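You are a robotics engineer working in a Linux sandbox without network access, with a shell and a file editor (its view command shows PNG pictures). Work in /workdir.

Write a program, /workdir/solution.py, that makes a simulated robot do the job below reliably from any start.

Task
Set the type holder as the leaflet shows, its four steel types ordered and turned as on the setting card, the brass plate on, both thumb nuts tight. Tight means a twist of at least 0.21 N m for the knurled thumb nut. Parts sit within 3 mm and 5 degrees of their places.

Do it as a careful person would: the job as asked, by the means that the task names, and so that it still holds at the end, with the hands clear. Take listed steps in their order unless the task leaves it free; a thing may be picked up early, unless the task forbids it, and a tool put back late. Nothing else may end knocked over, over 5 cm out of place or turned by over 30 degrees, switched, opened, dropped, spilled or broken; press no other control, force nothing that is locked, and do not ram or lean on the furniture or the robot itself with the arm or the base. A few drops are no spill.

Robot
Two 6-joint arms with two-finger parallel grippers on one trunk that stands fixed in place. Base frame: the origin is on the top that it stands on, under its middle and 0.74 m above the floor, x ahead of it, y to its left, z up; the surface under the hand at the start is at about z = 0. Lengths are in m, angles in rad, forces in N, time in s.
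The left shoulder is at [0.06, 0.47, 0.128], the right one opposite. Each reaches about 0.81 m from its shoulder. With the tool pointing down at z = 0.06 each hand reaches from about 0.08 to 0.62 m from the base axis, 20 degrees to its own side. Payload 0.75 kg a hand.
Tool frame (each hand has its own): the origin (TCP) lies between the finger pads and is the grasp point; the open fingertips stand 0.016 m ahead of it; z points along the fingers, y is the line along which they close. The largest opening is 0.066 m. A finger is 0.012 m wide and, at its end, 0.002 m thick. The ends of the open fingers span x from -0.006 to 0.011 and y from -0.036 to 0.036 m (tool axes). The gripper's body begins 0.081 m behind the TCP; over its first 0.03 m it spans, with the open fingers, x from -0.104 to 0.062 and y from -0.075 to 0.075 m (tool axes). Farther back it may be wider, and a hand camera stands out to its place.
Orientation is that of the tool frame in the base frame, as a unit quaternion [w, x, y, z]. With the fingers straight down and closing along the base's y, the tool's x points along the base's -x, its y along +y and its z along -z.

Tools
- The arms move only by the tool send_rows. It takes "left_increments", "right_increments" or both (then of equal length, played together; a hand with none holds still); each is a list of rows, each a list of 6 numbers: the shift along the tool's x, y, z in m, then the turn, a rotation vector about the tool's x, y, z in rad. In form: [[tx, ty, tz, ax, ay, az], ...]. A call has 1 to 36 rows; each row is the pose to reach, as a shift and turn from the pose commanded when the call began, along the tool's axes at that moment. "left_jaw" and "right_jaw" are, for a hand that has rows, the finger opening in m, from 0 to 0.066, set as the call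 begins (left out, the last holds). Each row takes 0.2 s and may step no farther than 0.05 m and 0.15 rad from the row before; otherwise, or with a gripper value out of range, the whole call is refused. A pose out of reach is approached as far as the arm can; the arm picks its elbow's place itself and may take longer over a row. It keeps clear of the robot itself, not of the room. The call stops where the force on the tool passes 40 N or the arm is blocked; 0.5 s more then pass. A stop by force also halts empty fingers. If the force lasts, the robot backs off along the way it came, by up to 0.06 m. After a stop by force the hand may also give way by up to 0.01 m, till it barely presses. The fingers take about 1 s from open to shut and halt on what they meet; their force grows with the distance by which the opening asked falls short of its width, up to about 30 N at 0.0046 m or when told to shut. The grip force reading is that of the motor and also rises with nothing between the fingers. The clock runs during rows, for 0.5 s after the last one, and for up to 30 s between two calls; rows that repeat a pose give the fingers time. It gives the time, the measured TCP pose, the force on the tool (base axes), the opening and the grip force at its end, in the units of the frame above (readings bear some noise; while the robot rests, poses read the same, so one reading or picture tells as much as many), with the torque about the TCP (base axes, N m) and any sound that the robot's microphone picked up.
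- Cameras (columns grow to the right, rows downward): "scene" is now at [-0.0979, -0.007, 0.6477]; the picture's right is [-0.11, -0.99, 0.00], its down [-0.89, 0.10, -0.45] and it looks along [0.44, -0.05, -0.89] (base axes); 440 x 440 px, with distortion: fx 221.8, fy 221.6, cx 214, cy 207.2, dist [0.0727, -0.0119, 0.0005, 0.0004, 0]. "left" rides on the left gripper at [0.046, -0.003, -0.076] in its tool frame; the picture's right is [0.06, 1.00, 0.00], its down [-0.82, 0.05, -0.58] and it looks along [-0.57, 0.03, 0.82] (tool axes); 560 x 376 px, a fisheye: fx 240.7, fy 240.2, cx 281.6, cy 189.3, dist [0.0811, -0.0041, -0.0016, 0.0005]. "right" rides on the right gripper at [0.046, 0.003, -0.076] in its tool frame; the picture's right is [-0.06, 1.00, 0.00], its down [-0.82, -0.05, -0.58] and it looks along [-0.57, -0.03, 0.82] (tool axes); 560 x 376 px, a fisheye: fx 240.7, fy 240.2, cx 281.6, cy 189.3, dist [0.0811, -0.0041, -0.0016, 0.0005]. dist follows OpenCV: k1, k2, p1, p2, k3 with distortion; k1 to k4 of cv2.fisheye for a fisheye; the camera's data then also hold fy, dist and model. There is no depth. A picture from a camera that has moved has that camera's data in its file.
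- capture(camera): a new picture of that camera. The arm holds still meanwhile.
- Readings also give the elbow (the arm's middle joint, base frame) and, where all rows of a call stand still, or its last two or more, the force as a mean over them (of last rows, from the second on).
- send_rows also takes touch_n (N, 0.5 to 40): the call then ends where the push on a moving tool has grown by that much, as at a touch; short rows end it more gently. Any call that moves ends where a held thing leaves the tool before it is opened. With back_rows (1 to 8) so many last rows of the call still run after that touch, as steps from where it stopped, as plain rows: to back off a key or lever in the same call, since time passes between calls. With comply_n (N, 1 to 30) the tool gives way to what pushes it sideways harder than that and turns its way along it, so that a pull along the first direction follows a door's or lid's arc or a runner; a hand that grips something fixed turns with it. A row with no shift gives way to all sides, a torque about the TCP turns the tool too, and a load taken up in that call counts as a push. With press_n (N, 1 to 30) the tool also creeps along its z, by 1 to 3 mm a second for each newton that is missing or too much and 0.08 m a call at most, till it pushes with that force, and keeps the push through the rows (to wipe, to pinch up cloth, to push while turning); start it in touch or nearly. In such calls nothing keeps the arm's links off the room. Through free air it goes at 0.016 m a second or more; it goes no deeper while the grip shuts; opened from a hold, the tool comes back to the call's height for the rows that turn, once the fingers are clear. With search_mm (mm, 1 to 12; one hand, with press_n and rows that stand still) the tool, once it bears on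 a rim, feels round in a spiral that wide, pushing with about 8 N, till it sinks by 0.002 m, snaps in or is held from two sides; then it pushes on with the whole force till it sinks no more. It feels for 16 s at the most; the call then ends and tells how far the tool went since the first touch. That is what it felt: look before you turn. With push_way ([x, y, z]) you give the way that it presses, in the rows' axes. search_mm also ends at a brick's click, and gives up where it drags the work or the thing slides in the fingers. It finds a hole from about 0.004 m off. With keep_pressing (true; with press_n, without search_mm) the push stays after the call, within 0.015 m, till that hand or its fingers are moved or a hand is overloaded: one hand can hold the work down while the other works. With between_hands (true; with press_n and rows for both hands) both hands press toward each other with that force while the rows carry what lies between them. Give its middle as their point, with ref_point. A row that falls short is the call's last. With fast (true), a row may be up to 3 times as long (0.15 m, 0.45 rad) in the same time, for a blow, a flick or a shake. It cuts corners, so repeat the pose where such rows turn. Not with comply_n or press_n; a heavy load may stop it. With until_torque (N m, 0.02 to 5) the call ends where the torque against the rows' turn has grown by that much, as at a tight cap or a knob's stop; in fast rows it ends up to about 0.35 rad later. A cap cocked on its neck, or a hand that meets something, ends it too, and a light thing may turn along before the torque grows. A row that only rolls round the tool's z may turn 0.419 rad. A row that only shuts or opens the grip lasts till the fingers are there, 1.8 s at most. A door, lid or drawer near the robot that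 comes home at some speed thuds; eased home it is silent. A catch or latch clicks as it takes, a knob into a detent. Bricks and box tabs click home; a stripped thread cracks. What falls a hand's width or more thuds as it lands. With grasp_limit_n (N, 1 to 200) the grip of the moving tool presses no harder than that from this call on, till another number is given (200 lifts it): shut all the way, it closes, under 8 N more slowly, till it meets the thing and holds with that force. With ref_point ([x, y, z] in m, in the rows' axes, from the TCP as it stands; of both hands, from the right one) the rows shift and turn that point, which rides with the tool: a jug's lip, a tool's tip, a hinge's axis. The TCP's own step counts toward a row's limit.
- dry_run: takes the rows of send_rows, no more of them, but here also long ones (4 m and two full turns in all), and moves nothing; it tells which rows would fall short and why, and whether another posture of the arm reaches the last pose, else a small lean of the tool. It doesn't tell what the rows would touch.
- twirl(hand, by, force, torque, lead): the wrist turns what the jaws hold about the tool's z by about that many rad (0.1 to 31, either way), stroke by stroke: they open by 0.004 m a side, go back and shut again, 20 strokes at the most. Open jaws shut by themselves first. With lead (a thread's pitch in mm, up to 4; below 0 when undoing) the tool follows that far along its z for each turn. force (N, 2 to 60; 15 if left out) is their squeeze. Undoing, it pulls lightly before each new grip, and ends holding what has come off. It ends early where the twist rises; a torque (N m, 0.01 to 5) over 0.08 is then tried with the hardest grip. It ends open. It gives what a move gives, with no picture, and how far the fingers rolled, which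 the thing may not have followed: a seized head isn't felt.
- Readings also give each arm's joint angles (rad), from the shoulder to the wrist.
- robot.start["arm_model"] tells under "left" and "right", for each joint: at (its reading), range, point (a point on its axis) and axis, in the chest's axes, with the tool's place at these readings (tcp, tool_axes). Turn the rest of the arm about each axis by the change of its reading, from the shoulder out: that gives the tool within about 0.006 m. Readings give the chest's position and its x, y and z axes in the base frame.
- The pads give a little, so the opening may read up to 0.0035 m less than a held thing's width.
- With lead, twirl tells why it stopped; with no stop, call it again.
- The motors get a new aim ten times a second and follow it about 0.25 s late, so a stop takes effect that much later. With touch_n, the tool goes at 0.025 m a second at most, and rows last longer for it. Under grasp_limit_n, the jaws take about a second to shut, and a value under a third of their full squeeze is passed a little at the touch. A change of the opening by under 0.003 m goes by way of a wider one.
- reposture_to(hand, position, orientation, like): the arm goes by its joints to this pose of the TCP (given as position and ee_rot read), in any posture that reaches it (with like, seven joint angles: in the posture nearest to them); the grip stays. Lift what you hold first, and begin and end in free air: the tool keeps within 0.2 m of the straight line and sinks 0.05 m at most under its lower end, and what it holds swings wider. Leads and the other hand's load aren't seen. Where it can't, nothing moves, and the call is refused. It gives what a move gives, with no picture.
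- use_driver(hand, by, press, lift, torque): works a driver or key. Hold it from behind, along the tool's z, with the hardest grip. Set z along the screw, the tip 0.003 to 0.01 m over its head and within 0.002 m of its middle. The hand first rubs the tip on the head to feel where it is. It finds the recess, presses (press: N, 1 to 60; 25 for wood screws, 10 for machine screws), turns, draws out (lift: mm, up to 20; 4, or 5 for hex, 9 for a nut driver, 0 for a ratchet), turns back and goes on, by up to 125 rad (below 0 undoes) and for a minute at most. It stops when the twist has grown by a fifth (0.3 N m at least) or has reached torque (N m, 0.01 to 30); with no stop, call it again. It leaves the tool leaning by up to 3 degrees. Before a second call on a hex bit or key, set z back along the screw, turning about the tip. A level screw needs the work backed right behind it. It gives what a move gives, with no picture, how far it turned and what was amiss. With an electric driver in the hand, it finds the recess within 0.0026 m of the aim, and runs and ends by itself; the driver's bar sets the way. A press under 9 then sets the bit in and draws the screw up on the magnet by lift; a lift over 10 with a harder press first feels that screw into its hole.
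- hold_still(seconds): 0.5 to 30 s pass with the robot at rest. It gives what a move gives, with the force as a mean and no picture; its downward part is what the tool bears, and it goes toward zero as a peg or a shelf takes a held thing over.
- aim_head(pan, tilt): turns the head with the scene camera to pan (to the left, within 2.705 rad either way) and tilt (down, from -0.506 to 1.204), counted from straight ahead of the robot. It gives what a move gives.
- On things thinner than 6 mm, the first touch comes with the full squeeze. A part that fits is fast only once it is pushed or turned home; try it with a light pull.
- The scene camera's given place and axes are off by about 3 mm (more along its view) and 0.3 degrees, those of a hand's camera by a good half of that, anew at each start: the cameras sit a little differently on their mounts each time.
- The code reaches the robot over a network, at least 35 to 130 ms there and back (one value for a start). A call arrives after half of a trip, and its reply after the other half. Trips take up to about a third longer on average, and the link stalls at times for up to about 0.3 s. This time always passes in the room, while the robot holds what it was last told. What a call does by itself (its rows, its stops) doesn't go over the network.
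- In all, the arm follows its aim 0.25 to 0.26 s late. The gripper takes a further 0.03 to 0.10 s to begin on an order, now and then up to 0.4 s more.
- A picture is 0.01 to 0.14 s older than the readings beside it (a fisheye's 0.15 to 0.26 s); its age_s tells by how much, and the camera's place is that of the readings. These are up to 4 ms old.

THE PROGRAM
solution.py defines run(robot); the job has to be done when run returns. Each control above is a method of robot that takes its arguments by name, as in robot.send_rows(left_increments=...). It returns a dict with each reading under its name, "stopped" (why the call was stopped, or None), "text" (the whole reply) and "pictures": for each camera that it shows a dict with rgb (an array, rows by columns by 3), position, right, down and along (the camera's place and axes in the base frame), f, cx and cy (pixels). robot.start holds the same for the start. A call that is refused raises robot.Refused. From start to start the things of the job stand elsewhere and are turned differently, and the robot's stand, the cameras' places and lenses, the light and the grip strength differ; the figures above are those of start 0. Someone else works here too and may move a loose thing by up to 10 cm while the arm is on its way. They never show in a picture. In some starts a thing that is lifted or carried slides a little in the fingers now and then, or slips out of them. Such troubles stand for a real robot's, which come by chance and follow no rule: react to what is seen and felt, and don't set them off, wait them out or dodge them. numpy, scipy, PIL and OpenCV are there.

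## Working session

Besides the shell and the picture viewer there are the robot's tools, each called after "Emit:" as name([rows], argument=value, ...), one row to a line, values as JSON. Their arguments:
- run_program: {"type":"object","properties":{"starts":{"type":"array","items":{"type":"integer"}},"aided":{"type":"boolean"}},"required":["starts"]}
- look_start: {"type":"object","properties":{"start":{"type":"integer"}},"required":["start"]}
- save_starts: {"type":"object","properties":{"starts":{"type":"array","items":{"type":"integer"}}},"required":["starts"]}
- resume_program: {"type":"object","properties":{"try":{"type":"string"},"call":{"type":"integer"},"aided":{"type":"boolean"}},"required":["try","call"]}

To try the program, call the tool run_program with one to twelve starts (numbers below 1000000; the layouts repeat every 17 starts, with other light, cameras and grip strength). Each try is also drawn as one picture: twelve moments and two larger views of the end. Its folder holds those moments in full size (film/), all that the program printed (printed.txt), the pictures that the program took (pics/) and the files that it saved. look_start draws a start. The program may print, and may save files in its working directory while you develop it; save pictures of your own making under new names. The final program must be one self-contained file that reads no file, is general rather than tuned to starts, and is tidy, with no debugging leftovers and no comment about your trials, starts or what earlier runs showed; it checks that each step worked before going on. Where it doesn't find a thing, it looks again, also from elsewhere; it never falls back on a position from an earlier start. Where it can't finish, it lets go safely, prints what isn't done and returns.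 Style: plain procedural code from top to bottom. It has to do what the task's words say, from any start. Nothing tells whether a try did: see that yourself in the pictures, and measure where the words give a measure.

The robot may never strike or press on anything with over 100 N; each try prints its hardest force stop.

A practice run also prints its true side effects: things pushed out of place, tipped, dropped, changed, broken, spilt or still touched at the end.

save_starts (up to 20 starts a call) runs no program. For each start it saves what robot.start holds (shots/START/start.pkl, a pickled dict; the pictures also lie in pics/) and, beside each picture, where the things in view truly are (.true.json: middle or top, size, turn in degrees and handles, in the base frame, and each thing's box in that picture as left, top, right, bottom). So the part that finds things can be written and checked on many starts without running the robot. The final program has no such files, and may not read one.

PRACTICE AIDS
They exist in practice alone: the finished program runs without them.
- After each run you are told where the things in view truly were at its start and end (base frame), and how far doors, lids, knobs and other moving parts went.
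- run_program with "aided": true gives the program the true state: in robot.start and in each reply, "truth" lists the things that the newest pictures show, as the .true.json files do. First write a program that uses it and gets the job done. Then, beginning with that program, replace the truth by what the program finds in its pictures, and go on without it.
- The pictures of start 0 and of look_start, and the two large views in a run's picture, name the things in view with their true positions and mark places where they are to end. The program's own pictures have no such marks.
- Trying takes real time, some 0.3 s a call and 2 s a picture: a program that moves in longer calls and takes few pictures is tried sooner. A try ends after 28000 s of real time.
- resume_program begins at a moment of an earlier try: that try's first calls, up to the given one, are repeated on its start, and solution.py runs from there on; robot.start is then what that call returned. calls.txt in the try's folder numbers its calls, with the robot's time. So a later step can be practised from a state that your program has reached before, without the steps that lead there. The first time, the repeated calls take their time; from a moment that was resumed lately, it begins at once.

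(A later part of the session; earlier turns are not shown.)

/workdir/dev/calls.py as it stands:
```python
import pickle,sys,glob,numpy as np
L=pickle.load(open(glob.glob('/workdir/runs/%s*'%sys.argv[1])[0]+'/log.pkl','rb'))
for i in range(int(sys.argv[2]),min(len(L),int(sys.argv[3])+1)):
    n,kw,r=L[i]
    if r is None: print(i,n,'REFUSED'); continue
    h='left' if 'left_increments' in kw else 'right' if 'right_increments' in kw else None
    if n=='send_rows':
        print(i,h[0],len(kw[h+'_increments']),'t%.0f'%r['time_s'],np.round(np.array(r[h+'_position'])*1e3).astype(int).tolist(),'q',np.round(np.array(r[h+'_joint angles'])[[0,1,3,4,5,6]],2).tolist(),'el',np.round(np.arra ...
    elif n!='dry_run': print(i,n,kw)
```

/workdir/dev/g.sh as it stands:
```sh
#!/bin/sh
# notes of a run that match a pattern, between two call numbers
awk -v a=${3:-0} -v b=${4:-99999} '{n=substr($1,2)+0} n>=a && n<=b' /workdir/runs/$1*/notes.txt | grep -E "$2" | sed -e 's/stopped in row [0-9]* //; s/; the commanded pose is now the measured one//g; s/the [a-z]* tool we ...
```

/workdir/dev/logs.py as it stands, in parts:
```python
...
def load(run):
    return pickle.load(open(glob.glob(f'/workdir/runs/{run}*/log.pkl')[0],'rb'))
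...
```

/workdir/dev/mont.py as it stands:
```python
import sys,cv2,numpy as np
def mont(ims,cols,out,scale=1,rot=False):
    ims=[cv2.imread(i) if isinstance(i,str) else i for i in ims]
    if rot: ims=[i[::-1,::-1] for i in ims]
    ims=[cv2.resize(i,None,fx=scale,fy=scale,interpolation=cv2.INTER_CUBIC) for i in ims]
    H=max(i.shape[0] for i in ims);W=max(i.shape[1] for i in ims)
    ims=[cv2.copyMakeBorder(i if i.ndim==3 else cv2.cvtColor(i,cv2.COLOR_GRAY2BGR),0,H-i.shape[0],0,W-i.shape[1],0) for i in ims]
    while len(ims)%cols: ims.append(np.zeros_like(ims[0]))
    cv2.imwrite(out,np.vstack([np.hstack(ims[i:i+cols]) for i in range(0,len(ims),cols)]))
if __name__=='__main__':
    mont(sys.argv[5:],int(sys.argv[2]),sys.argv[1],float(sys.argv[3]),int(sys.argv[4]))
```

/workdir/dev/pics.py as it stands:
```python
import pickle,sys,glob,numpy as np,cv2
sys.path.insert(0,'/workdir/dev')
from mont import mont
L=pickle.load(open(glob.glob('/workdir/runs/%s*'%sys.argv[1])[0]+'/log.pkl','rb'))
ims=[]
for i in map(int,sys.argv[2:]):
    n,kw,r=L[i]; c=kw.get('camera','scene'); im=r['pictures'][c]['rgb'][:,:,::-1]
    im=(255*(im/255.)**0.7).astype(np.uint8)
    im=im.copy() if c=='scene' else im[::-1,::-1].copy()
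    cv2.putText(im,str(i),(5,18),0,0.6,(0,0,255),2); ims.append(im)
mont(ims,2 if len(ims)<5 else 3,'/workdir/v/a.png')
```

Emit:
run_program(starts=[57,58,59,63,48,56,45,49,50,37,34,64])

```text
start 57: the program ran to its end; ended at 435 s after 284 calls; force stops 0; side effects: none; picture: runs/019_start57/film.png
truly, at the start (base frame, m): steel type middle [0.205, 0.236, 0.021], turned 130.0 degrees; steel type middle [0.188, 0.02, 0.021], turned 79.0 degrees; steel type middle [0.465, 0.154, 0.021], turned 68.0 degrees; steel type middle [0.1, -0.001, 0.021], turned 83.0 degrees; brass retaining plate middle [0.263, -0.29, 0.017], turned -90.0 degrees; knurled thumb nut middle [0.371, -0.231, 0.008], turned 62.0 degrees; knurled thumb nut middle [0.316, -0.175, 0.008], turned -150.0 degrees; type holder leaflet middle [0.583, -0.274, 0.133], turned -90.0 degrees; setting card middle [0.64, 0.193, 0.089], turned -91.0 degrees
truly, at the end (base frame, m): steel type middle [0.298, -0.069, 0.045], turned -90.0 degrees; steel type middle [0.298, -0.043, 0.045], turned -90.0 degrees; steel type middle [0.11, 0.107, 0.009], turned 140.0 degrees; steel type middle [0.1, -0.001, 0.021], turned 83.0 degrees; brass retaining plate middle [0.263, -0.29, 0.017], turned -90.0 degrees; knurled thumb nut middle [0.371, -0.231, 0.008], turned 62.0 degrees; knurled thumb nut middle [0.316, -0.175, 0.008], turned -150.0 degrees
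Trouble: the left arm was stopped on its way (stopped in row 17 (left hand): the held thing left the tool; the commanded pose is now the measured one).
Trouble: the fallen has slipped out of the fingers.
Trouble: no hand can grip the fallen.
Trouble: no hand can grip the fallen.
Trouble: no hand can grip the fallen.
Trouble: no hand can grip the fallen.
Trouble: no hand can grip the fallen.
Trouble: no hand can grip the fallen.
Not done: setting the type 3, setting the type 7, putting the plate on, putting the right nut on, tightening the right nut, putting the left nut on, tightening the left nut.

start 58: the program ran to its end; ended at 1186 s after 747 calls; force stops 1, the hardest at 48 N; side effects: none; picture: runs/019_start58/film.png
truly, at the start (base frame, m): steel type middle [0.409, 0.195, 0.021], turned 87.0 degrees; steel type middle [0.38, -0.013, 0.021], turned 76.0 degrees; steel type middle [0.292, 0.331, 0.021], turned 59.0 degrees; steel type middle [0.371, 0.102, 0.021], turned -16.0 degrees; brass retaining plate middle [0.26, -0.289, 0.017], turned -87.0 degrees; knurled thumb nut middle [0.223, -0.112, 0.008], turned 15.0 degrees; knurled thumb nut middle [0.424, -0.193, 0.008], turned 55.0 degrees; type holder leaflet middle [0.581, -0.29, 0.133], turned -84.0 degrees; setting card middle [0.569, 0.258, 0.089], turned -94.0 degrees
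truly, at the end (base frame, m): steel type middle [0.298, -0.069, 0.045], turned -90.0 degrees; steel type middle [0.298, -0.043, 0.045], turned -90.0 degrees; steel type middle [0.298, -0.017, 0.045], turned -90.0 degrees; steel type middle [0.298, 0.009, 0.045], turned -90.0 degrees; brass retaining plate middle [0.299, -0.029, 0.053], turned -90.0 degrees; knurled thumb nut middle [0.298, -0.115, 0.064], turned 19.0 degrees; knurled thumb nut middle [0.298, 0.055, 0.064], turned 50.0 degrees
Trouble: the right arm has no free way.
Trouble: turning the nut was stopped (stopped in row 21 (left hand): the held thing left the tool; the commanded pose is now the measured one).
Trouble: turning the nut was stopped (stopped in row 4 (left hand): the held thing left the tool; the commanded pose is now the measured one).
Trouble: turning the nut was stopped (stopped in row 4 (left hand): the held thing left the tool; the commanded pose is now the measured one).
Trouble: the right arm has no free way.
Trouble: the right arm has no free way.
Trouble: turning the nut was stopped (stopped in row 6 (left hand): the held thing left the tool; the commanded pose is now the measured one).
Done.

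start 59: the program ran to its end; ended at 1488 s after 986 calls; force stops 0; side effects: none; picture: runs/019_start59/film.png
truly, at the start (base frame, m): steel type middle [0.171, 0.266, 0.021], turned 135.0 degrees; steel type middle [0.216, 0.2, 0.021], turned -110.0 degrees; steel type middle [0.209, -0.045, 0.021], turned 161.0 degrees; steel type middle [0.138, 0.346, 0.009], turned -106.0 degrees; brass retaining plate middle [0.064, -0.24, 0.017], turned -89.0 degrees; knurled thumb nut middle [0.179, 0.15, 0.008], turned 49.0 degrees; knurled thumb nut middle [0.242, -0.158, 0.008], turned 16.0 degrees; type holder leaflet middle [0.43, -0.166, 0.133], turned -92.0 degrees; setting card middle [0.357, 0.254, 0.089], turned -99.0 degrees
truly, at the end (base frame, m): steel type middle [0.098, -0.019, 0.045], turned -90.0 degrees; steel type middle [0.098, 0.007, 0.045], turned -90.0 degrees; steel type middle [0.098, 0.033, 0.045], turned -90.0 degrees; steel type middle [0.098, 0.059, 0.045], turned -90.0 degrees; brass retaining plate middle [0.097, 0.02, 0.053], turned -90.0 degrees; knurled thumb nut middle [0.098, 0.105, 0.064], turned -14.0 degrees; knurled thumb nut middle [0.098, -0.065, 0.064], turned 16.0 degrees; setting card middle [0.357, 0.254, 0.089], turned -99.0 degrees; type holder leaflet middle [0.43, -0.166, 0.133], turned -92.0 degrees
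Trouble: the left arm was stopped on its way (stopped in row 3 (left hand): the held thing left the tool; the commanded pose is now the measured one).
Trouble: the right arm was stopped on its way (stopped in row 3 (right hand): the held thing left the tool; the commanded pose is now the measured one).
Trouble: the fingers do not get around the fallen.
Trouble: the plate has slipped out of the fingers.
Trouble: the nut is not tight on the plate.
Done.

start 63: the program ran to its end; ended at 1338 s after 874 calls; force stops 0; side effects: none; picture: runs/019_start63/film.png
truly, at the start (base frame, m): steel type middle [0.386, 0.083, 0.021], turned -16.0 degrees; steel type middle [0.273, 0.223, 0.009], turned 110.0 degrees; steel type middle [0.306, 0.217, 0.021], turned -178.0 degrees; steel type middle [0.357, 0.397, 0.021], turned 35.0 degrees; brass retaining plate middle [0.213, -0.19, 0.017], turned -90.0 degrees; knurled thumb nut middle [0.345, 0.149, 0.008], turned -118.0 degrees; knurled thumb nut middle [0.33, -0.035, 0.008], turned -155.0 degrees; type holder leaflet middle [0.546, -0.12, 0.133], turned -92.0 degrees; setting card middle [0.557, 0.318, 0.089], turned -79.0 degrees
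truly, at the end (base frame, m): steel type middle [0.248, 0.031, 0.045], turned -90.0 degrees; steel type middle [0.248, 0.057, 0.045], turned -90.0 degrees; steel type middle [0.248, 0.083, 0.045], turned -90.0 degrees; steel type middle [0.248, 0.109, 0.045], turned -90.0 degrees; brass retaining plate middle [0.247, 0.071, 0.053], turned -90.0 degrees; knurled thumb nut middle [0.248, 0.155, 0.064], turned -162.0 degrees; knurled thumb nut middle [0.248, -0.015, 0.064], turned -155.0 degrees; setting card middle [0.557, 0.318, 0.089], turned -79.0 degrees
Trouble: turning the nut was stopped (stopped in row 4 (right hand): the held thing left the tool; the commanded pose is now the measured one).
Trouble: turning the nut was stopped (stopped in row 5 (left hand): the held thing left the tool; the commanded pose is now the measured one).
Trouble: the nut is not tight on the plate.
Trouble: the nut is not tight on the plate.
Trouble: turning the nut was stopped (stopped in row 9 (left hand): the held thing left the tool; the commanded pose is now the measured one).
Done.

start 48: the program ran to its end; ended at 1049 s after 660 calls; force stops 0; side effects: none; picture: runs/019_start48/film.png
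truly, at the start (base frame, m): steel type middle [0.016, 0.266, 0.021], turned 98.0 degrees; steel type middle [0.38, -0.104, 0.021], turned 177.0 degrees; steel type middle [0.135, 0.237, 0.021], turned -56.0 degrees; steel type middle [0.167, 0.177, 0.021], turned 121.0 degrees; brass retaining plate middle [0.213, -0.24, 0.017], turned -90.0 degrees; knurled thumb nut middle [0.052, -0.183, 0.008], turned 25.0 degrees; knurled thumb nut middle [0.377, 0.01, 0.008], turned 92.0 degrees; setting card middle [0.425, 0.284, 0.089], turned -113.0 degrees; type holder leaflet middle [0.548, -0.244, 0.133], turned -82.0 degrees
truly, at the end (base frame, m): steel type middle [0.248, -0.019, 0.045], turned -90.0 degrees; steel type middle [0.248, 0.007, 0.045], turned -90.0 degrees; steel type middle [0.248, 0.033, 0.045], turned -90.0 degrees; steel type middle [0.248, 0.059, 0.045], turned -90.0 degrees; brass retaining plate middle [0.247, 0.02, 0.053], turned -90.0 degrees; knurled thumb nut middle [0.248, 0.105, 0.064], turned 166.0 degrees; knurled thumb nut middle [0.248, -0.065, 0.064], turned 90.0 degrees; setting card middle [0.425, 0.284, 0.089], turned -113.0 degrees; type holder leaflet middle [0.548, -0.244, 0.133], turned -82.0 degrees
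Trouble: the right arm was stopped on its way (stopped in row 8 (right hand): the held thing left the tool; the commanded pose is now the measured one).
Trouble: the nut is not tight on the plate.
Trouble: turning the nut was stopped (stopped in row 10 (left hand): the held thing left the tool; the commanded pose is now the measured one).
Done.

start 56: the program ran to its end; ended at 890 s after 554 calls; force stops 0; side effects: none; picture: runs/019_start56/film.png
truly, at the start (base frame, m): steel type middle [0.224, -0.028, 0.021], turned 68.0 degrees; steel type middle [0.191, -0.11, 0.021], turned 168.0 degrees; steel type middle [0.228, -0.091, 0.021], turned -114.0 degrees; steel type middle [0.219, 0.087, 0.021], turned -123.0 degrees; brass retaining plate middle [0.063, -0.29, 0.017], turned -90.0 degrees; knurled thumb nut middle [-0.059, -0.275, 0.008], turned 164.0 degrees; knurled thumb nut middle [0.162, -0.368, 0.008], turned 128.0 degrees; type holder leaflet middle [0.387, -0.341, 0.133], turned -97.0 degrees; setting card middle [0.351, 0.145, 0.089], turned -82.0 degrees
truly, at the end (base frame, m): steel type middle [0.098, -0.069, 0.045], turned -90.0 degrees; steel type middle [0.098, -0.043, 0.045], turned -90.0 degrees; steel type middle [0.098, -0.017, 0.045], turned -90.0 degrees; steel type middle [0.098, 0.009, 0.045], turned -90.0 degrees; brass retaining plate middle [0.098, -0.031, 0.053], turned -90.0 degrees; knurled thumb nut middle [0.098, -0.115, 0.064], turned 105.0 degrees; knurled thumb nut middle [0.098, 0.055, 0.064], turned 132.0 degrees; type holder leaflet middle [0.387, -0.341, 0.133], turned -97.0 degrees; setting card middle [0.351, 0.145, 0.089], turned -82.0 degrees
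Done.

start 45: the program ran to its end; ended at 907 s after 559 calls; force stops 0; side effects: none; picture: runs/019_start45/film.png
truly, at the start (base frame, m): steel type middle [0.269, 0.332, 0.021], turned 80.0 degrees; steel type middle [0.247, 0.055, 0.021], turned 89.0 degrees; steel type middle [0.001, 0.27, 0.021], turned 180.0 degrees; steel type middle [0.069, 0.189, 0.021], turned -15.0 degrees; brass retaining plate middle [0.113, -0.19, 0.017], turned -90.0 degrees; knurled thumb nut middle [0.178, -0.236, 0.008], turned 150.0 degrees; knurled thumb nut middle [0.279, -0.254, 0.008], turned -56.0 degrees; type holder leaflet middle [0.46, -0.128, 0.133], turned -83.0 degrees; setting card middle [0.4, 0.274, 0.089], turned -82.0 degrees
truly, at the end (base frame, m): steel type middle [0.148, 0.031, 0.045], turned -90.0 degrees; steel type middle [0.148, 0.057, 0.045], turned -90.0 degrees; steel type middle [0.148, 0.083, 0.045], turned -90.0 degrees; steel type middle [0.148, 0.109, 0.045], turned -90.0 degrees; brass retaining plate middle [0.148, 0.07, 0.053], turned -90.0 degrees; knurled thumb nut middle [0.148, -0.015, 0.064], turned 148.0 degrees; knurled thumb nut middle [0.148, 0.155, 0.064], turned -119.0 degrees; setting card middle [0.4, 0.274, 0.089], turned -82.0 degrees
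Trouble: the nut is not tight on the plate.
Done.

start 49: the program ran to its end; ended at 948 s after 622 calls; force stops 0; side effects: none; picture: runs/019_start49/film.png
truly, at the start (base frame, m): steel type middle [0.31, 0.477, 0.021], turned -45.0 degrees; steel type middle [0.305, 0.246, 0.021], turned -110.0 degrees; steel type middle [0.095, 0.122, 0.021], turned -29.0 degrees; steel type middle [0.266, 0.099, 0.021], turned -173.0 degrees; brass retaining plate middle [0.163, -0.14, 0.017], turned -90.0 degrees; knurled thumb nut middle [0.326, 0.148, 0.008], turned 82.0 degrees; knurled thumb nut middle [0.296, -0.089, 0.008], turned 109.0 degrees; setting card middle [0.485, 0.307, 0.089], turned -97.0 degrees; type holder leaflet middle [0.474, -0.077, 0.133], turned -90.0 degrees
truly, at the end (base frame, m): steel type middle [0.198, 0.081, 0.045], turned -90.0 degrees; steel type middle [0.198, 0.107, 0.045], turned -90.0 degrees; steel type middle [0.198, 0.133, 0.045], turned -90.0 degrees; steel type middle [0.198, 0.159, 0.045], turned -90.0 degrees; brass retaining plate middle [0.198, 0.12, 0.053], turned -90.0 degrees; knurled thumb nut middle [0.198, 0.205, 0.064], turned 89.0 degrees; knurled thumb nut middle [0.198, 0.035, 0.064], turned 107.0 degrees; setting card middle [0.485, 0.307, 0.089], turned -97.0 degrees
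Trouble: the left arm was stopped on its way (stopped in row 6 (left hand): the held thing left the tool; the commanded pose is now the measured one).
Trouble: the nut is not where it was.
Done.

start 50: the program ran to its end; ended at 868 s after 543 calls; force stops 0; side effects: none; picture: runs/019_start50/film.png
truly, at the start (base frame, m): steel type middle [0.318, 0.118, 0.021], turned -121.0 degrees; steel type middle [0.299, 0.013, 0.021], turned -134.0 degrees; steel type middle [0.347, 0.048, 0.021], turned 73.0 degrees; steel type middle [0.362, 0.155, 0.021], turned -84.0 degrees; brass retaining plate middle [0.163, -0.24, 0.017], turned -90.0 degrees; knurled thumb nut middle [0.282, -0.132, 0.008], turned -13.0 degrees; knurled thumb nut middle [0.051, -0.164, 0.008], turned 169.0 degrees; setting card middle [0.52, 0.197, 0.089], turned -75.0 degrees; type holder leaflet middle [0.471, -0.275, 0.133], turned -97.0 degrees
truly, at the end (base frame, m): steel type middle [0.198, -0.019, 0.045], turned -90.0 degrees; steel type middle [0.198, 0.007, 0.045], turned -90.0 degrees; steel type middle [0.198, 0.033, 0.045], turned -90.0 degrees; steel type middle [0.198, 0.059, 0.045], turned -90.0 degrees; brass retaining plate middle [0.197, 0.02, 0.053], turned -90.0 degrees; knurled thumb nut middle [0.198, -0.065, 0.064], turned -14.0 degrees; knurled thumb nut middle [0.198, 0.105, 0.064], turned 26.0 degrees; type holder leaflet middle [0.471, -0.275, 0.133], turned -97.0 degrees
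Done.

start 37: the program ran to its end; ended at 916 s after 555 calls; force stops 0; side effects: none; picture: runs/019_start37/film.png
truly, at the start (base frame, m): steel type middle [0.34, 0.423, 0.021], turned -147.0 degrees; steel type middle [0.127, 0.008, 0.021], turned -97.0 degrees; steel type middle [0.345, 0.313, 0.021], turned 132.0 degrees; steel type middle [0.299, 0.225, 0.021], turned -5.0 degrees; brass retaining plate middle [0.163, -0.19, 0.017], turned -90.0 degrees; knurled thumb nut middle [0.37, 0.128, 0.008], turned -130.0 degrees; knurled thumb nut middle [0.085, -0.233, 0.008], turned 109.0 degrees; setting card middle [0.491, 0.354, 0.089], turned -109.0 degrees; type holder leaflet middle [0.46, -0.129, 0.133], turned -86.0 degrees
truly, at the end (base frame, m): steel type middle [0.198, 0.031, 0.045], turned -90.0 degrees; steel type middle [0.198, 0.057, 0.045], turned -90.0 degrees; steel type middle [0.198, 0.083, 0.045], turned -91.0 degrees; steel type middle [0.198, 0.109, 0.045], turned -90.0 degrees; brass retaining plate middle [0.198, 0.07, 0.053], turned -90.0 degrees; knurled thumb nut middle [0.198, -0.015, 0.064], turned -16.0 degrees; knurled thumb nut middle [0.198, 0.155, 0.064], turned 47.0 degrees; setting card middle [0.491, 0.354, 0.089], turned -109.0 degrees
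Done.

start 34: the program ran to its end; ended at 922 s after 580 calls; force stops 0; side effects: none; picture: runs/019_start34/film.png
truly, at the start (base frame, m): steel type middle [0.134, -0.033, 0.021], turned -50.0 degrees; steel type middle [0.126, 0.262, 0.021], turned 37.0 degrees; steel type middle [0.141, 0.088, 0.021], turned 11.0 degrees; steel type middle [0.176, 0.005, 0.021], turned 179.0 degrees; brass retaining plate middle [0.213, -0.29, 0.017], turned -90.0 degrees; knurled thumb nut middle [0.302, -0.286, 0.008], turned 73.0 degrees; knurled thumb nut middle [0.333, -0.058, 0.008], turned -88.0 degrees; type holder leaflet middle [0.511, -0.22, 0.133], turned -85.0 degrees; setting card middle [0.522, 0.199, 0.089], turned -73.0 degrees
truly, at the end (base frame, m): steel type middle [0.248, -0.069, 0.045], turned -90.0 degrees; steel type middle [0.248, -0.043, 0.045], turned -90.0 degrees; steel type middle [0.248, -0.017, 0.045], turned -90.0 degrees; steel type middle [0.248, 0.009, 0.045], turned -90.0 degrees; brass retaining plate middle [0.249, -0.029, 0.053], turned -90.0 degrees; knurled thumb nut middle [0.248, 0.055, 0.064], turned 50.0 degrees; knurled thumb nut middle [0.248, -0.115, 0.064], turned -116.0 degrees; type holder leaflet middle [0.511, -0.22, 0.133], turned -85.0 degrees
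Trouble: the right arm was stopped on its way (stopped in row 8 (right hand): the held thing left the tool; the commanded pose is now the measured one).
Done.

start 64: the program ran to its end; ended at 973 s after 595 calls; force stops 0; side effects: none; picture: runs/019_start64/film.png
truly, at the start (base frame, m): steel type middle [0.039, 0.247, 0.021], turned 151.0 degrees; steel type middle [0.373, -0.056, 0.021], turned 167.0 degrees; steel type middle [0.413, 0.059, 0.021], turned 134.0 degrees; steel type middle [0.427, 0.4, 0.021], turned -175.0 degrees; brass retaining plate middle [0.263, -0.19, 0.017], turned -90.0 degrees; knurled thumb nut middle [0.386, -0.309, 0.008], turned 7.0 degrees; knurled thumb nut middle [0.423, -0.015, 0.008], turned -2.0 degrees; type holder leaflet middle [0.586, -0.146, 0.133], turned -98.0 degrees; setting card middle [0.553, 0.304, 0.089], turned -91.0 degrees
truly, at the end (base frame, m): steel type middle [0.298, 0.031, 0.045], turned -90.0 degrees; steel type middle [0.298, 0.057, 0.045], turned -90.0 degrees; steel type middle [0.298, 0.083, 0.045], turned -90.0 degrees; steel type middle [0.298, 0.109, 0.045], turned -90.0 degrees; brass retaining plate middle [0.299, 0.071, 0.053], turned -90.0 degrees; knurled thumb nut middle [0.298, 0.155, 0.064], turned 35.0 degrees; knurled thumb nut middle [0.298, -0.015, 0.064], turned -4.0 degrees; setting card middle [0.553, 0.304, 0.089], turned -91.0 degrees
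Trouble: the nut is not tight on the plate.
Done.
```

```bash
cd /workdir; dev/g.sh 019_start57 'take|shut|TROUBLE|examine|in hand|search|dry' 110 290 200 | head -50; for r in 57 59 48 49 34 58 63; do python3 - <<E
import pickle,numpy as np
L=pickle.load(open('/workdir/runs/019_start$r/log.pkl','rb'))
for i,(n,kw,r) in enumerate(L):
    if r and r.get('stopped') and 'left the tool' in r['stopped']:
        h='left' if 'left_increments' in kw else 'right'
        print($r,i,h,np.round(np.array(r[h+'_position'])*1e3),'w %.1f'%(r[h+'_grip_width']*1e3),r['stopped'][8:20],len(kw[h+'_increments']),[l[:100] for l in r['text'].split('\n') if 'heard' in l or 'sound' in l], 'until' if 'until_torque' in kw else '')
E
done
```

```text
#115 take 4 right direct 0.68 lean 0.00 [190.1 18.5 0. ] [298.4 -44.2 24. ] 18.00
#125 shut 4 right [0.7 -0.6 -0.1 0. -0.1 0.3] 17.40 32.80
#127 in hand [-0.2 0.6 0. -0.4 -0. 0. ] 0.63 width 17.40
#133 in hand [0.1 -0. 0.1 -0. -0.1 -0.1] 0.59 width 17.40
#137 in hand [0.1 0.1 -0.3 0.4 -0.2 -0.1] 0.61 width 17.40
#142 press 6 {'search_mm': 4} (right hand): SANK ['went: [0.0005, -0.0047, -0.0159]'] [-1.0, -1.6, 0.0]
#143 in hand [-0. -0.6 1.2 -2.1 0.1 0. ] 0.47 width 17.40
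#148 in hand [0.2 0.9 0.2 1.7 -0.1 -0.1] 0.57 width 17.40
#153 press 6 {'search_mm': 4} (right hand): SANK ['went: [0.0007, -0.0058, -0.0158]'] [-2.1, -1.9, -0.7]
#154 in hand [-0.3 -0.8 0.2 -1.9 0.1 0.1] 0.49 width 17.40
#171 take 3 left direct 0.54 lean 0.00 [466.3 154.6 0. ] [298.3 -18.2 24. ] 18.00
#181 shut 3 left [-0.1 0.6 0.4 -0.1 0.1 0.1] 17.10 32.70
#183 in hand [-0.1 0.7 0.4 -0.4 0.1 0. ] 0.69 width 17.10
#186 TROUBLE the left arm was stopped on its way ((left hand): the held thing left the tool)
#187 search ('3', 'fallen') 0
#194 examine [392.7 120.5 0. ] fallen 0.74 4 0.60
#198 examine [-85.1 354.6 -0. ] fallen 0.24 4 0.72
#206 examine [360.3 -228.9 0. ] nut 0.49 7 0.66
#214 examine [-93. 354.5 0. ] fallen 0.17 4 0.69
#218 examine [-62.8 384.6 0. ] fallen 0.47 7 0.63
#229 take fallen left relay 0.36 lean 0.00 [393.3 117.9 0. ] [120. 90. 0.] 18.00
#242 shut fallen left [-1. -1.6 0.3 0.2 0.1 -0.1] 17.20 33.30
#244 in hand [0.2 0.1 2. -0. -2.2 -0.1] 0.68 width 17.20
#249 in hand [0.7 0. -1.1 0. 0.6 0. ] 0.54 width 17.20
#267 take fallen right relay 0.25 lean 0.00 [121.6 90.4 0. ] [120. -90. 0.] 18.00
#278 shut fallen right [1. 0.3 0.1 0. 0.4 0.1] 17.00 32.70
#279 TROUBLE the fallen has slipped out of the fingers
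#281 TROUBLE no hand can grip the fallen
#281 TROUBLE no hand can grip the fallen
#281 TROUBLE no hand can grip the fallen
#281 TROUBLE no hand can grip the fallen
#281 TROUBLE no hand can grip the fallen
#281 TROUBLE no hand can grip the fallen
57 186 left [375.  58. 140.] w 0.0 in row 17 (l 26 [] 
59 108 left [213. 188. 140.] w 0.0 in row 3 (le 7 [] 
59 373 right [208. -34. 138.] w 0.1 in row 3 (ri 19 [] 
48 243 right [241.  21. 133.] w 0.0 in row 8 (ri 8 [] 
48 625 left [241. 118.  78.] w 0.3 in row 10 (l 24 [] until
49 238 left [182. -11. 149.] w 0.0 in row 6 (le 8 [] 
34 77 right [218. -56. 142.] w 0.0 in row 8 (ri 8 ['heard: thud'] 
58 579 left [278.  55.  84.] w 0.1 in row 21 (l 32 [] until
58 621 left [279.  64.  81.] w 0.0 in row 4 (le 22 [] until
58 659 left [276.  48.  78.] w 0.0 in row 4 (le 26 [] until
58 708 left [280.  65.  81.] w 0.0 in row 6 (le 23 [] until
63 469 right [232.   5.  81.] w 0.2 in row 4 (ri 25 [] until
63 494 left [230. -23.  83.] w 0.1 in row 5 (le 31 [] until
63 731 left [264. 142.  84.] w 0.0 in row 2 (le 3 [] 
63 773 left [267. 157.  81.] w 0.0 in row 1 (le 3 [] 
63 849 left [267. 148.  84.] w 0.2 in row 9 (le 26 [] until
```

```bash
cd /workdir; dev/g.sh 019_start58 . 520 750 170 | grep -v "dry run\|twist" | head -70; python3 dev/calls.py 019_start58 570 580 | cut -c1-200
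```

```text
#523 stroke -1.98 -0.22 [-0.5 -0.2 0.4] [-0.6, 4.0, -1.7] (left hand): the torque grew by the amount asked; the
#538 stroke -1.19 -0.21 [-7.8 -2.5 0.4] [-2.2, 3.3, -2.4] (left hand): the torque grew by the amount asked; the
#546 stroke -0.92 -0.36 [-11.9 0.1 0.5] [-2.2, 2.2, -1.4] (left hand): the torque grew by the amount asked; the
#555 stroke -0.43 -0.07 [-15.9 8.8 1.3] [-3.3, 4.1, 0.6] (left hand): the torque grew by the amount asked; the
#564 stroke 2.70 0.11 [-4. 20.5 1.5] [1.5, 8.6, 7.0] None
#571 stroke -2.61 -0.17 [-0.7 -0.8 3.6] [1.1, -0.5, 1.7] (left hand): the torque grew by the amount asked; the
#579 stroke -0.92 -0.07 [-18.4 0.3 3.7] [-0.3, 0.2, 0.3] (left hand): the held thing left the tool; the comma
#579 TROUBLE turning the nut was stopped ((left hand): the held thing left the tool)
#587 rolls left -2.70 2.70
#590 holder [0. -0.1 -0. -0. 0.1 -0. ] 0.66
#593 stroke -2.23 -0.25 [-0.8 -0.3 -0.9] [-1.8, 2.5, -2.2] (left hand): the torque grew by the amount asked; the
#603 stroke -1.65 -0.26 [-6.4 -4.9 -0.5] [-1.3, 1.7, -2.5] (left hand): the torque grew by the amount asked; the
#611 stroke -1.03 -0.17 [-13.3 -1.6 -0.5] [-1.1, 1.2, -2.5] (left hand): the torque grew by the amount asked; the
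#621 stroke -0.47 -0.04 [-16.5 9.7 1. ] [-1.9, 4.5, -1.0] (left hand): the held thing left the tool; the comman
#621 TROUBLE turning the nut was stopped ((left hand): the held thing left the tool)
#629 rolls left -2.70 2.70
#632 holder [-0.3 0.1 0. 0. 0. -0.1] 0.67
#635 stroke -2.62 -0.12 [-0.8 0.1 -1.1] [-1.0, 3.4, -1.4] (left hand): the torque grew by the amount asked; the
#643 stroke -2.13 -0.09 [-1.2 -1.5 -1.2] [1.3, -0.7, 0.8] (left hand): the torque grew by the amount asked; the
#651 stroke -1.64 -0.29 [-6.9 -5.6 -0.9] [-1.7, 2.7, -2.2] (left hand): the torque grew by the amount asked; the
#659 stroke -1.16 -0.05 [-20.4 -7. -2.6] [-2.7, 3.0, -0.6] (left hand): the held thing left the tool; the comman
#659 TROUBLE turning the nut was stopped ((left hand): the held thing left the tool)
#664 TROUBLE the right arm has no free way
#664 TROUBLE the right arm has no free way
#669 rolls left -2.70 2.70
#672 holder [0.1 -0.1 -0.4 0. 0. 0. ] 0.66
#675 stroke -2.62 -0.10 [-1.1 0.1 0.2] [-2.0, 3.0, -3.9] (left hand): the torque grew by the amount asked; the
#683 stroke -2.08 -0.11 [-1.1 -1. 0.5] [-0.1, 0.2, 0.8] (left hand): the torque grew by the amount asked; the
#691 stroke -1.56 -0.55 [-8.2 -5.1 0.3] [-0.6, 0.9, -0.6] (left hand): the torque grew by the amount asked; the
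#700 stroke -1.08 -0.17 [-15.3 -2.2 0.8] [-2.3, 3.7, -0.9] (left hand): the torque grew by the amount asked; the
#708 stroke -0.43 -0.02 [-15.7 10.4 1.2] [-1.5, 4.3, -1.1] (left hand): the held thing left the tool; the comman
#708 TROUBLE turning the nut was stopped ((left hand): the held thing left the tool)
#716 rolls left -2.70 2.70
#719 holder [0. -0.1 0.4 -0. -0. -0. ] 0.67
#722 stroke -2.63 -0.13 [-1.1 0.6 0.1] [-1.8, 1.6, 0.1] (left hand): the torque grew by the amount asked; the
#731 stroke -0.04 -0.29 [-5. 4.6 0.9] [-2.6, 4.0, -0.8] (left hand): the torque grew by the amount asked; th
#743 tightened True 2.96
#744 holder [0.5 2.1 -0.3 0.3 0.3 -0. ] 0.74
#744 seated nut [-0.6 -0. 2.1 0.1 -0.1 0. ] 0.59
570 l 2 t944 [295, 54, 84] q [1.02, 0.46, 1.41, 0.08, 1.25, 2.64] el  F [-4, 4, 0] w26.7  
571 l 34 t945 [295, 54, 84] q [1.02, 0.46, 1.41, 0.08, 1.25, 2.62] el  F [1, 0, 2] w27.0 in row 3 (left hand): the torque grew by the amount asked; the comm 
572 l 3 t946 [295, 54, 84] q [1.02, 0.46, 1.41, 0.08, 1.25, 2.6] el  F [1, -1, 1] w27.0  
573 l 3 t947 [295, 54, 84] q [1.02, 0.46, 1.41, 0.08, 1.25, 2.57] el  F [0, -2, 1] w27.0  
574 l 3 t949 [295, 54, 84] q [1.02, 0.46, 1.41, 0.08, 1.25, 2.53] el  F [-3, 2, 0] w27.0  
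575 l 3 t950 [295, 54, 84] q [1.02, 0.46, 1.41, 0.09, 1.25, 2.5] el  F [0, -1, 1] w27.0  
576 l 3 t951 [295, 54, 84] q [1.02, 0.46, 1.41, 0.08, 1.25, 2.46] el  F [-1, 2, 1] w27.0  
577 l 3 t952 [295, 54, 84] q [1.02, 0.46, 1.41, 0.09, 1.25, 2.43] el  F [1, -2, 1] w27.1  
578 l 3 t954 [295, 54, 84] q [1.02, 0.46, 1.41, 0.08, 1.25, 2.39] el  F [-1, 2, 0] w26.6  
579 l 32 t959 [278, 55, 84] q [1.05, 0.46, 1.41, 0.1, 1.3, 0.92] el  F [0, 0, 0] w0.1 in row 21 (left hand): the held thing left the tool; the commanded  
580 l 2 t961 [277, 54, 84] q [1.05, 0.46, 1.41, 0.1, 1.29, 0.92] el  F [1, -1, -1] w14.1  
```

```bash
cd /workdir; for r in 019_start58 019_start63 019_start48 019_start45 019_start64 019_start59 019_start56 019_start37; do echo $r $(grep "shut" runs/$r/notes.txt | tail -1 | awk '{print $NF}'); awk '/ rolls /{printf "\n  %s:",$3} / stroke /{ if ($0 ~ /None/) printf " (%s)",$4; else printf " |%s:",$3} / twist /{printf " %d",$4*100} /tightened/{printf " => %s %s",$3,$4} /seated nut/{s=$0; gsub(/[][]/," ",s); split(s,a," "); printf " seat %s/%s",a[6],a[10]} /TROUBLE/{printf " T"}' runs/$r/notes.txt | cut -c1-420 | tail -n +2; echo; done
```

```text
019_start58 21.10
  right: (0.04) (0.07) (0.13) (0.13) (0.07) (0.08) (0.05) |-1.66: 12 11 12 10 11 11 6 |-1.16: 9 10 8 8 10 4 28 28 32 34 36 38 => True 39.70 seat 0.9/0.58 seat -0.7/0.66 T
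  left: (0.08) (0.10) (0.09) (0.12) (0.06) (0.10) (0.09) |-1.98: 8 17 14 18 19 28 26 28 24 25 25 17 17 2 |-1.19: 18 4 5 10 5 12 -2 |-0.92: -1 5 11 10 7 15 30 -1 |-0.43: -1 -4 -4 -4 -4 -4 -1 (0.11) |-2.61: 15 12 11 8 9 5 4 |-0.92: T
  left: |-2.23: 19 22 26 22 19 18 19 14 1 |-1.65: 15 13 16 12 12 6 7 |-1.03: 31 4 -2 1 5 5 12 20 -1 |-0.47: T
  left: |-2.62: 17 16 12 15 11 12 7 |-2.13: 28 23 26 20 20 15 -1 |-1.64: 28 8 -15 -14 -7 3 -1 |-1.16: T T T
  left: |-2.62: 17 17 15 13 8 12 9 |-2.08: 22 18 22 21 17 -3 6 |-1.56: 5 5 6 11 8 26 32 5 |-1.08: -8 -2 -7 -2 2 4 3 |-0.43: T
  left: |-2.63: 17 18 21 20 15 10 13 8 |-0.04: 31 5 6 11 16 15 11 12 31 41 => True 2.96 seat 2.1/0.59

019_start63 31.90
  right: (0.10) (0.15) (0.11) (0.14) (0.08) (0.08) (0.20) |-2.54: 12 10 11 13 15 27 19 26 23 27 31 27 24 24 21 20 13 17 7 |-1.59: 24 28 26 8 1 0 11 13 17 24 24 -3 |-0.96: T
  left: |-2.44: 16 27 23 18 23 -3 1 |-1.86: T
  left: |-2.47: 12 15 28 27 25 21 30 24 -2 |-2.12: 7 9 12 21 7 35 38 => True 0.78 seat 2.2/0.69 seat 3./0.57
  left: (0.10) (0.04) (0.08) (0.11) (0.10) (0.10) (0.10) |-1.93: 7 11 15 11 8 3 -3 |-1.51: 16 17 28 25 26 31 25 28 30 27 22 25 10 |-0.77: 22 40 9 7 9 4 13 13 23 44 51 => True 40.02 seat 3.1/0.60 T
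  left: |-2.66: 22 21 25 20 15 14 5 |-2.22: 31 25 28 23 20 20 16 14 10 |-1.68: 28 32 26 27 28 21 17 15 14 14 10 |-1.15: 27 27 32 28 33 32 26 9 |-0.74: 20 1 11 -10 -7 -9 -17 (0.08) |-2.68: 35 35 28 23 13 21 11 11 9 |-2.18: 28 32 26 28 19 20 20 20 11 11 4 |-1.62: 26 28 32 31 28 21 4 |-1.21: 18 -10 -16 -2 0 -2 1 (0.05) |-2.67: 24 28 27 34 33 27 17 23 22 22 10 |-2.15: 44 14 10 13 6 16 13 34 53 => True 11.63 seat 2.7/0.70
  left: |-2.66: 19 35 32 24 23 19 19 15 17 9 |-2.11: 31 31 28 27 24 20 18 10 |-1.52: 31 28 24 26 0 1 10 |-0.67: T
  left: |-2.66: 15 34 35 41 => True 0.14 seat -1.4/0.72

019_start48 29.50
  right: (0.11) (0.09) (0.10) (0.09) (0.15) (0.11) (0.15) |-2.49: 15 23 24 27 27 35 28 28 28 26 20 5 |-1.81: 24 42 44 => True 38.73 seat -0.1/0.46 seat -0./0.65
  left: (0.09) (0.09) (0.08) (0.05) (0.11) (0.03) (0.10) |-2.09: 13 12 11 18 18 24 32 23 27 28 32 28 31 32 24 27 17 6 |-1.19: 28 43 => True 39.31 seat 2.5/0.63 T
  left: |-2.65: 25 24 19 22 13 12 10 |-2.18: 25 28 26 25 20 13 25 10 |-1.68: 9 59 7 18 7 19 8 |-1.35: -4 8 4 9 20 20 22 3 |-0.45: T
  left: |-2.65: 28 30 31 31 25 30 3 |-2.36: 16 18 21 20 5 40 48 => True 0.54 seat 0.9/0.69

019_start45 32.50
  right: (0.13) (0.10) (0.12) (0.11) (0.13) (0.08) (0.13) |-2.13: 18 22 26 28 28 32 36 35 => True 38.55 seat -1.9/0.72 seat 0.3/0.51
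  left: (0.09) (0.04) (0.12) (0.09) (0.08) (0.10) (0.08) |-2.32: 10 19 19 23 23 28 31 28 39 28 37 41 => True 38.53 seat 2.7/0.64 T
  left: |-2.62: -2 26 30 28 37 37 => True 0.26 seat -2.1/0.66

019_start64 33.20
  left: (0.07) |-2.37: 7 10 14 23 16 21 20 21 20 20 21 20 28 27 27 28 27 32 26 26 32 34 28 28 36 35 => True 6.60 seat 4.4/0.59 T
  right: (0.13) (0.09) (0.15) (0.06) (0.16) (0.11) |2.27: 17 20 28 22 23 33 25 36 35 => True 37.60 seat -1.7/0.51 seat -0.2/0.59
  left: (0.13) (0.12) (0.15) (0.17) (0.12) (0.10) (0.35) |-2.56: 15 22 26 26 24 26 28 26 28 28 8 |-1.89: -4 39 51 => True 38.57 seat -3./0.71

019_start59 29.50
  right: (0.05) (0.10) (0.14) (0.07) (0.11) (0.09) (0.09) (0.06) (0.13) (0.07) (0.11) |0.20: 12 18 19 21 23 23 30 33 34 27 23 11 32 35 41 => True 37.52 seat 2.2/0.68 seat 0.7/0.63
  left: (0.06) (0.07) (0.12) (0.05) (0.14) (0.10) (0.07) |-2.31: 18 20 15 26 28 26 28 33 32 36 40 => True 38.51 seat 3.3/0.72 T
  left: |-2.57: 15 28 34 40 => True 0.23 seat 1.3/0.70

019_start56 33.20
  right: (0.11) (0.08) (0.09) (0.08) (0.10) (0.10) (0.15) |-2.41: 18 20 28 22 28 37 35 => True 38.25 seat -1.2/0.76 seat -0.9/0.67
  right: (0.11) (0.10) (0.07) (0.14) (0.11) (0.12) (0.09) (0.10) (0.08) |-0.35: 19 17 19 18 23 18 24 27 28 30 31 40 => True 37.78 seat 0.2/0.62

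019_start37 28.10
  left: (0.11) (0.10) (0.08) (0.05) (0.08) (0.05) |2.57: 19 15 21 30 30 31 26 34 |-2.48: 16 26 30 25 23 27 25 21 2 |-1.87: 35 50 => True 38.72 seat -0.2/0.54 seat 1.3/0.58
  left: (0.06) (0.10) (0.06) (0.10) (0.04) (0.13) |2.69: 10 18 13 21 |-2.43: 14 18 20 24 22 20 -1 |-2.14: 7 10 14 16 -16 21 24 30 33 36 40 => True 38.77 seat 1.3/0.65
```

```bash
cd /workdir; dev/g.sh 019_start57 'dry|put down' 218 290 250 | head -20; python3 dev/pics.py 019_start57 187 194 218 214 | head; dev/g.sh 019_start59 'take|shut|TROUBLE|examine|search|put down' 95 460 130 | grep -v press; dev/g.sh 019_start58 'dry' 400 750 200 | head -3
```

```text
#251 put down [1.6 0.4 1.5 0. -0.2 -0.4]
#103 shut 4 left [-1. 0.1 -0.6 0.4 -0.2 0.3] 17.30 29.90
#108 TROUBLE the left arm was stopped on its way ((left hand): the held thing left the tool)
#118 take fallen left direct 1.07 lean 0.65 [132.5 345.8 0. ] [210. 249. 20.] 12.60
#127 shut fallen left [0.5 -0.5 -0.1 -0.1 0.3 0.3] 12.20 30.50
#136 put down [15.7 -0.4 -1. -0.2 -0.3 0.2]
#143 examine [210.4 241.2 0. ] fallen 0.41 7 0.70
#143 search ('4', 'fallen') 0
#150 examine [199.2 274. -0. ] fallen 0.72 4 0.65
#154 examine [185.5 247.3 0. ] fallen 0.77 7 0.73
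#165 take fallen left relay 0.58 lean 0.00 [212.7 275.1 -0. ] [270. 30. 0.] 18.00
#174 shut fallen left [0. 1.2 -0.7 0.1 0.3 0.4] 17.10 30.00
#184 put down [0.1 1.4 0.4 0.4 0.1 -0.3]
#201 take fallen left direct 0.26 lean 0.92 [269.9 28.6 0. ] [210. 339. 20.] 18.00
#212 shut fallen left [1.7 -0.3 0.5 -0.1 -0. -0.2] 17.10 30.10
#221 put down [3.6 -0.5 -0.1 -0.1 -0.2 0.2]
#228 examine [210.5 330.2 0. ] 7 0.57 7 0.92
#237 take fallen left relay 0.41 lean 0.00 [187. 240.3 0. ] [270. -30. 0.] 18.00
#247 shut fallen left [0.3 -0.8 0.4 -0.3 -0.2 -0.2] 16.90 29.80
#256 put down [-0.2 -0.3 0.4 -0.1 0.2 -0.1]
#272 take fallen right direct 0.19 lean 0.65 [270.4 -29.9 0. ] [203.6 66.4 20. ] 18.00
#284 shut fallen right [1.4 0.6 -2.3 -0.1 0. 0. ] 17.00 29.70
#293 put down [8.5 -0. -1.4 -0.1 -0.4 -0.2]
#303 examine [208.9 61. 0. ] 4 0.69 4 0.86
#316 take 4 left direct 0.42 lean 0.00 [198.1 54.4 0. ] [95.3 6.2 24. ] 18.00
#325 shut 4 left [0.1 0.4 0.5 0.2 -0. -0.8] 17.40 30.20
#357 take 3 right direct 0.50 lean 0.00 [208.9 -47. -0. ] [95.1 32.2 24. ] 18.00
#368 shut 3 right [-1. 1. -1.2 -0.2 -0.1 -0.1] 16.90 30.00
#373 TROUBLE the right arm was stopped on its way ((right hand): the held thing left the tool)
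#374 search ('3', 'fallen') 0
#381 examine [216.8 -33. -0. ] fallen 0.63 7 0.74
#394 take fallen left relay 0.21 lean 0.00 [219.4 -31.4 -0. ] [210. 60. 0.] 18.00
#406 shut fallen left [-0.3 0. 0.7 0.1 0.1 0.2] 17.20 30.60
#415 put down [2.4 -0.2 2. -0. -0.3 0.1]
#431 take fallen right direct 0.14 lean 0.92 [211.6 58.2 0. ] [203.6 -306.4 20. ] 18.00
#445 TROUBLE the fingers do not get around the fallenTraceback (most recent call last):
  File "/workdir/dev/pics.py", line 7, in <module>
    n,kw,r=L[i]; c=kw.get('camera','scene'); im=r['pictures'][c]['rgb'][:,:,::-1]
                                                ~~~~~~~~~~~~~^^^
KeyError: 'scene'
```

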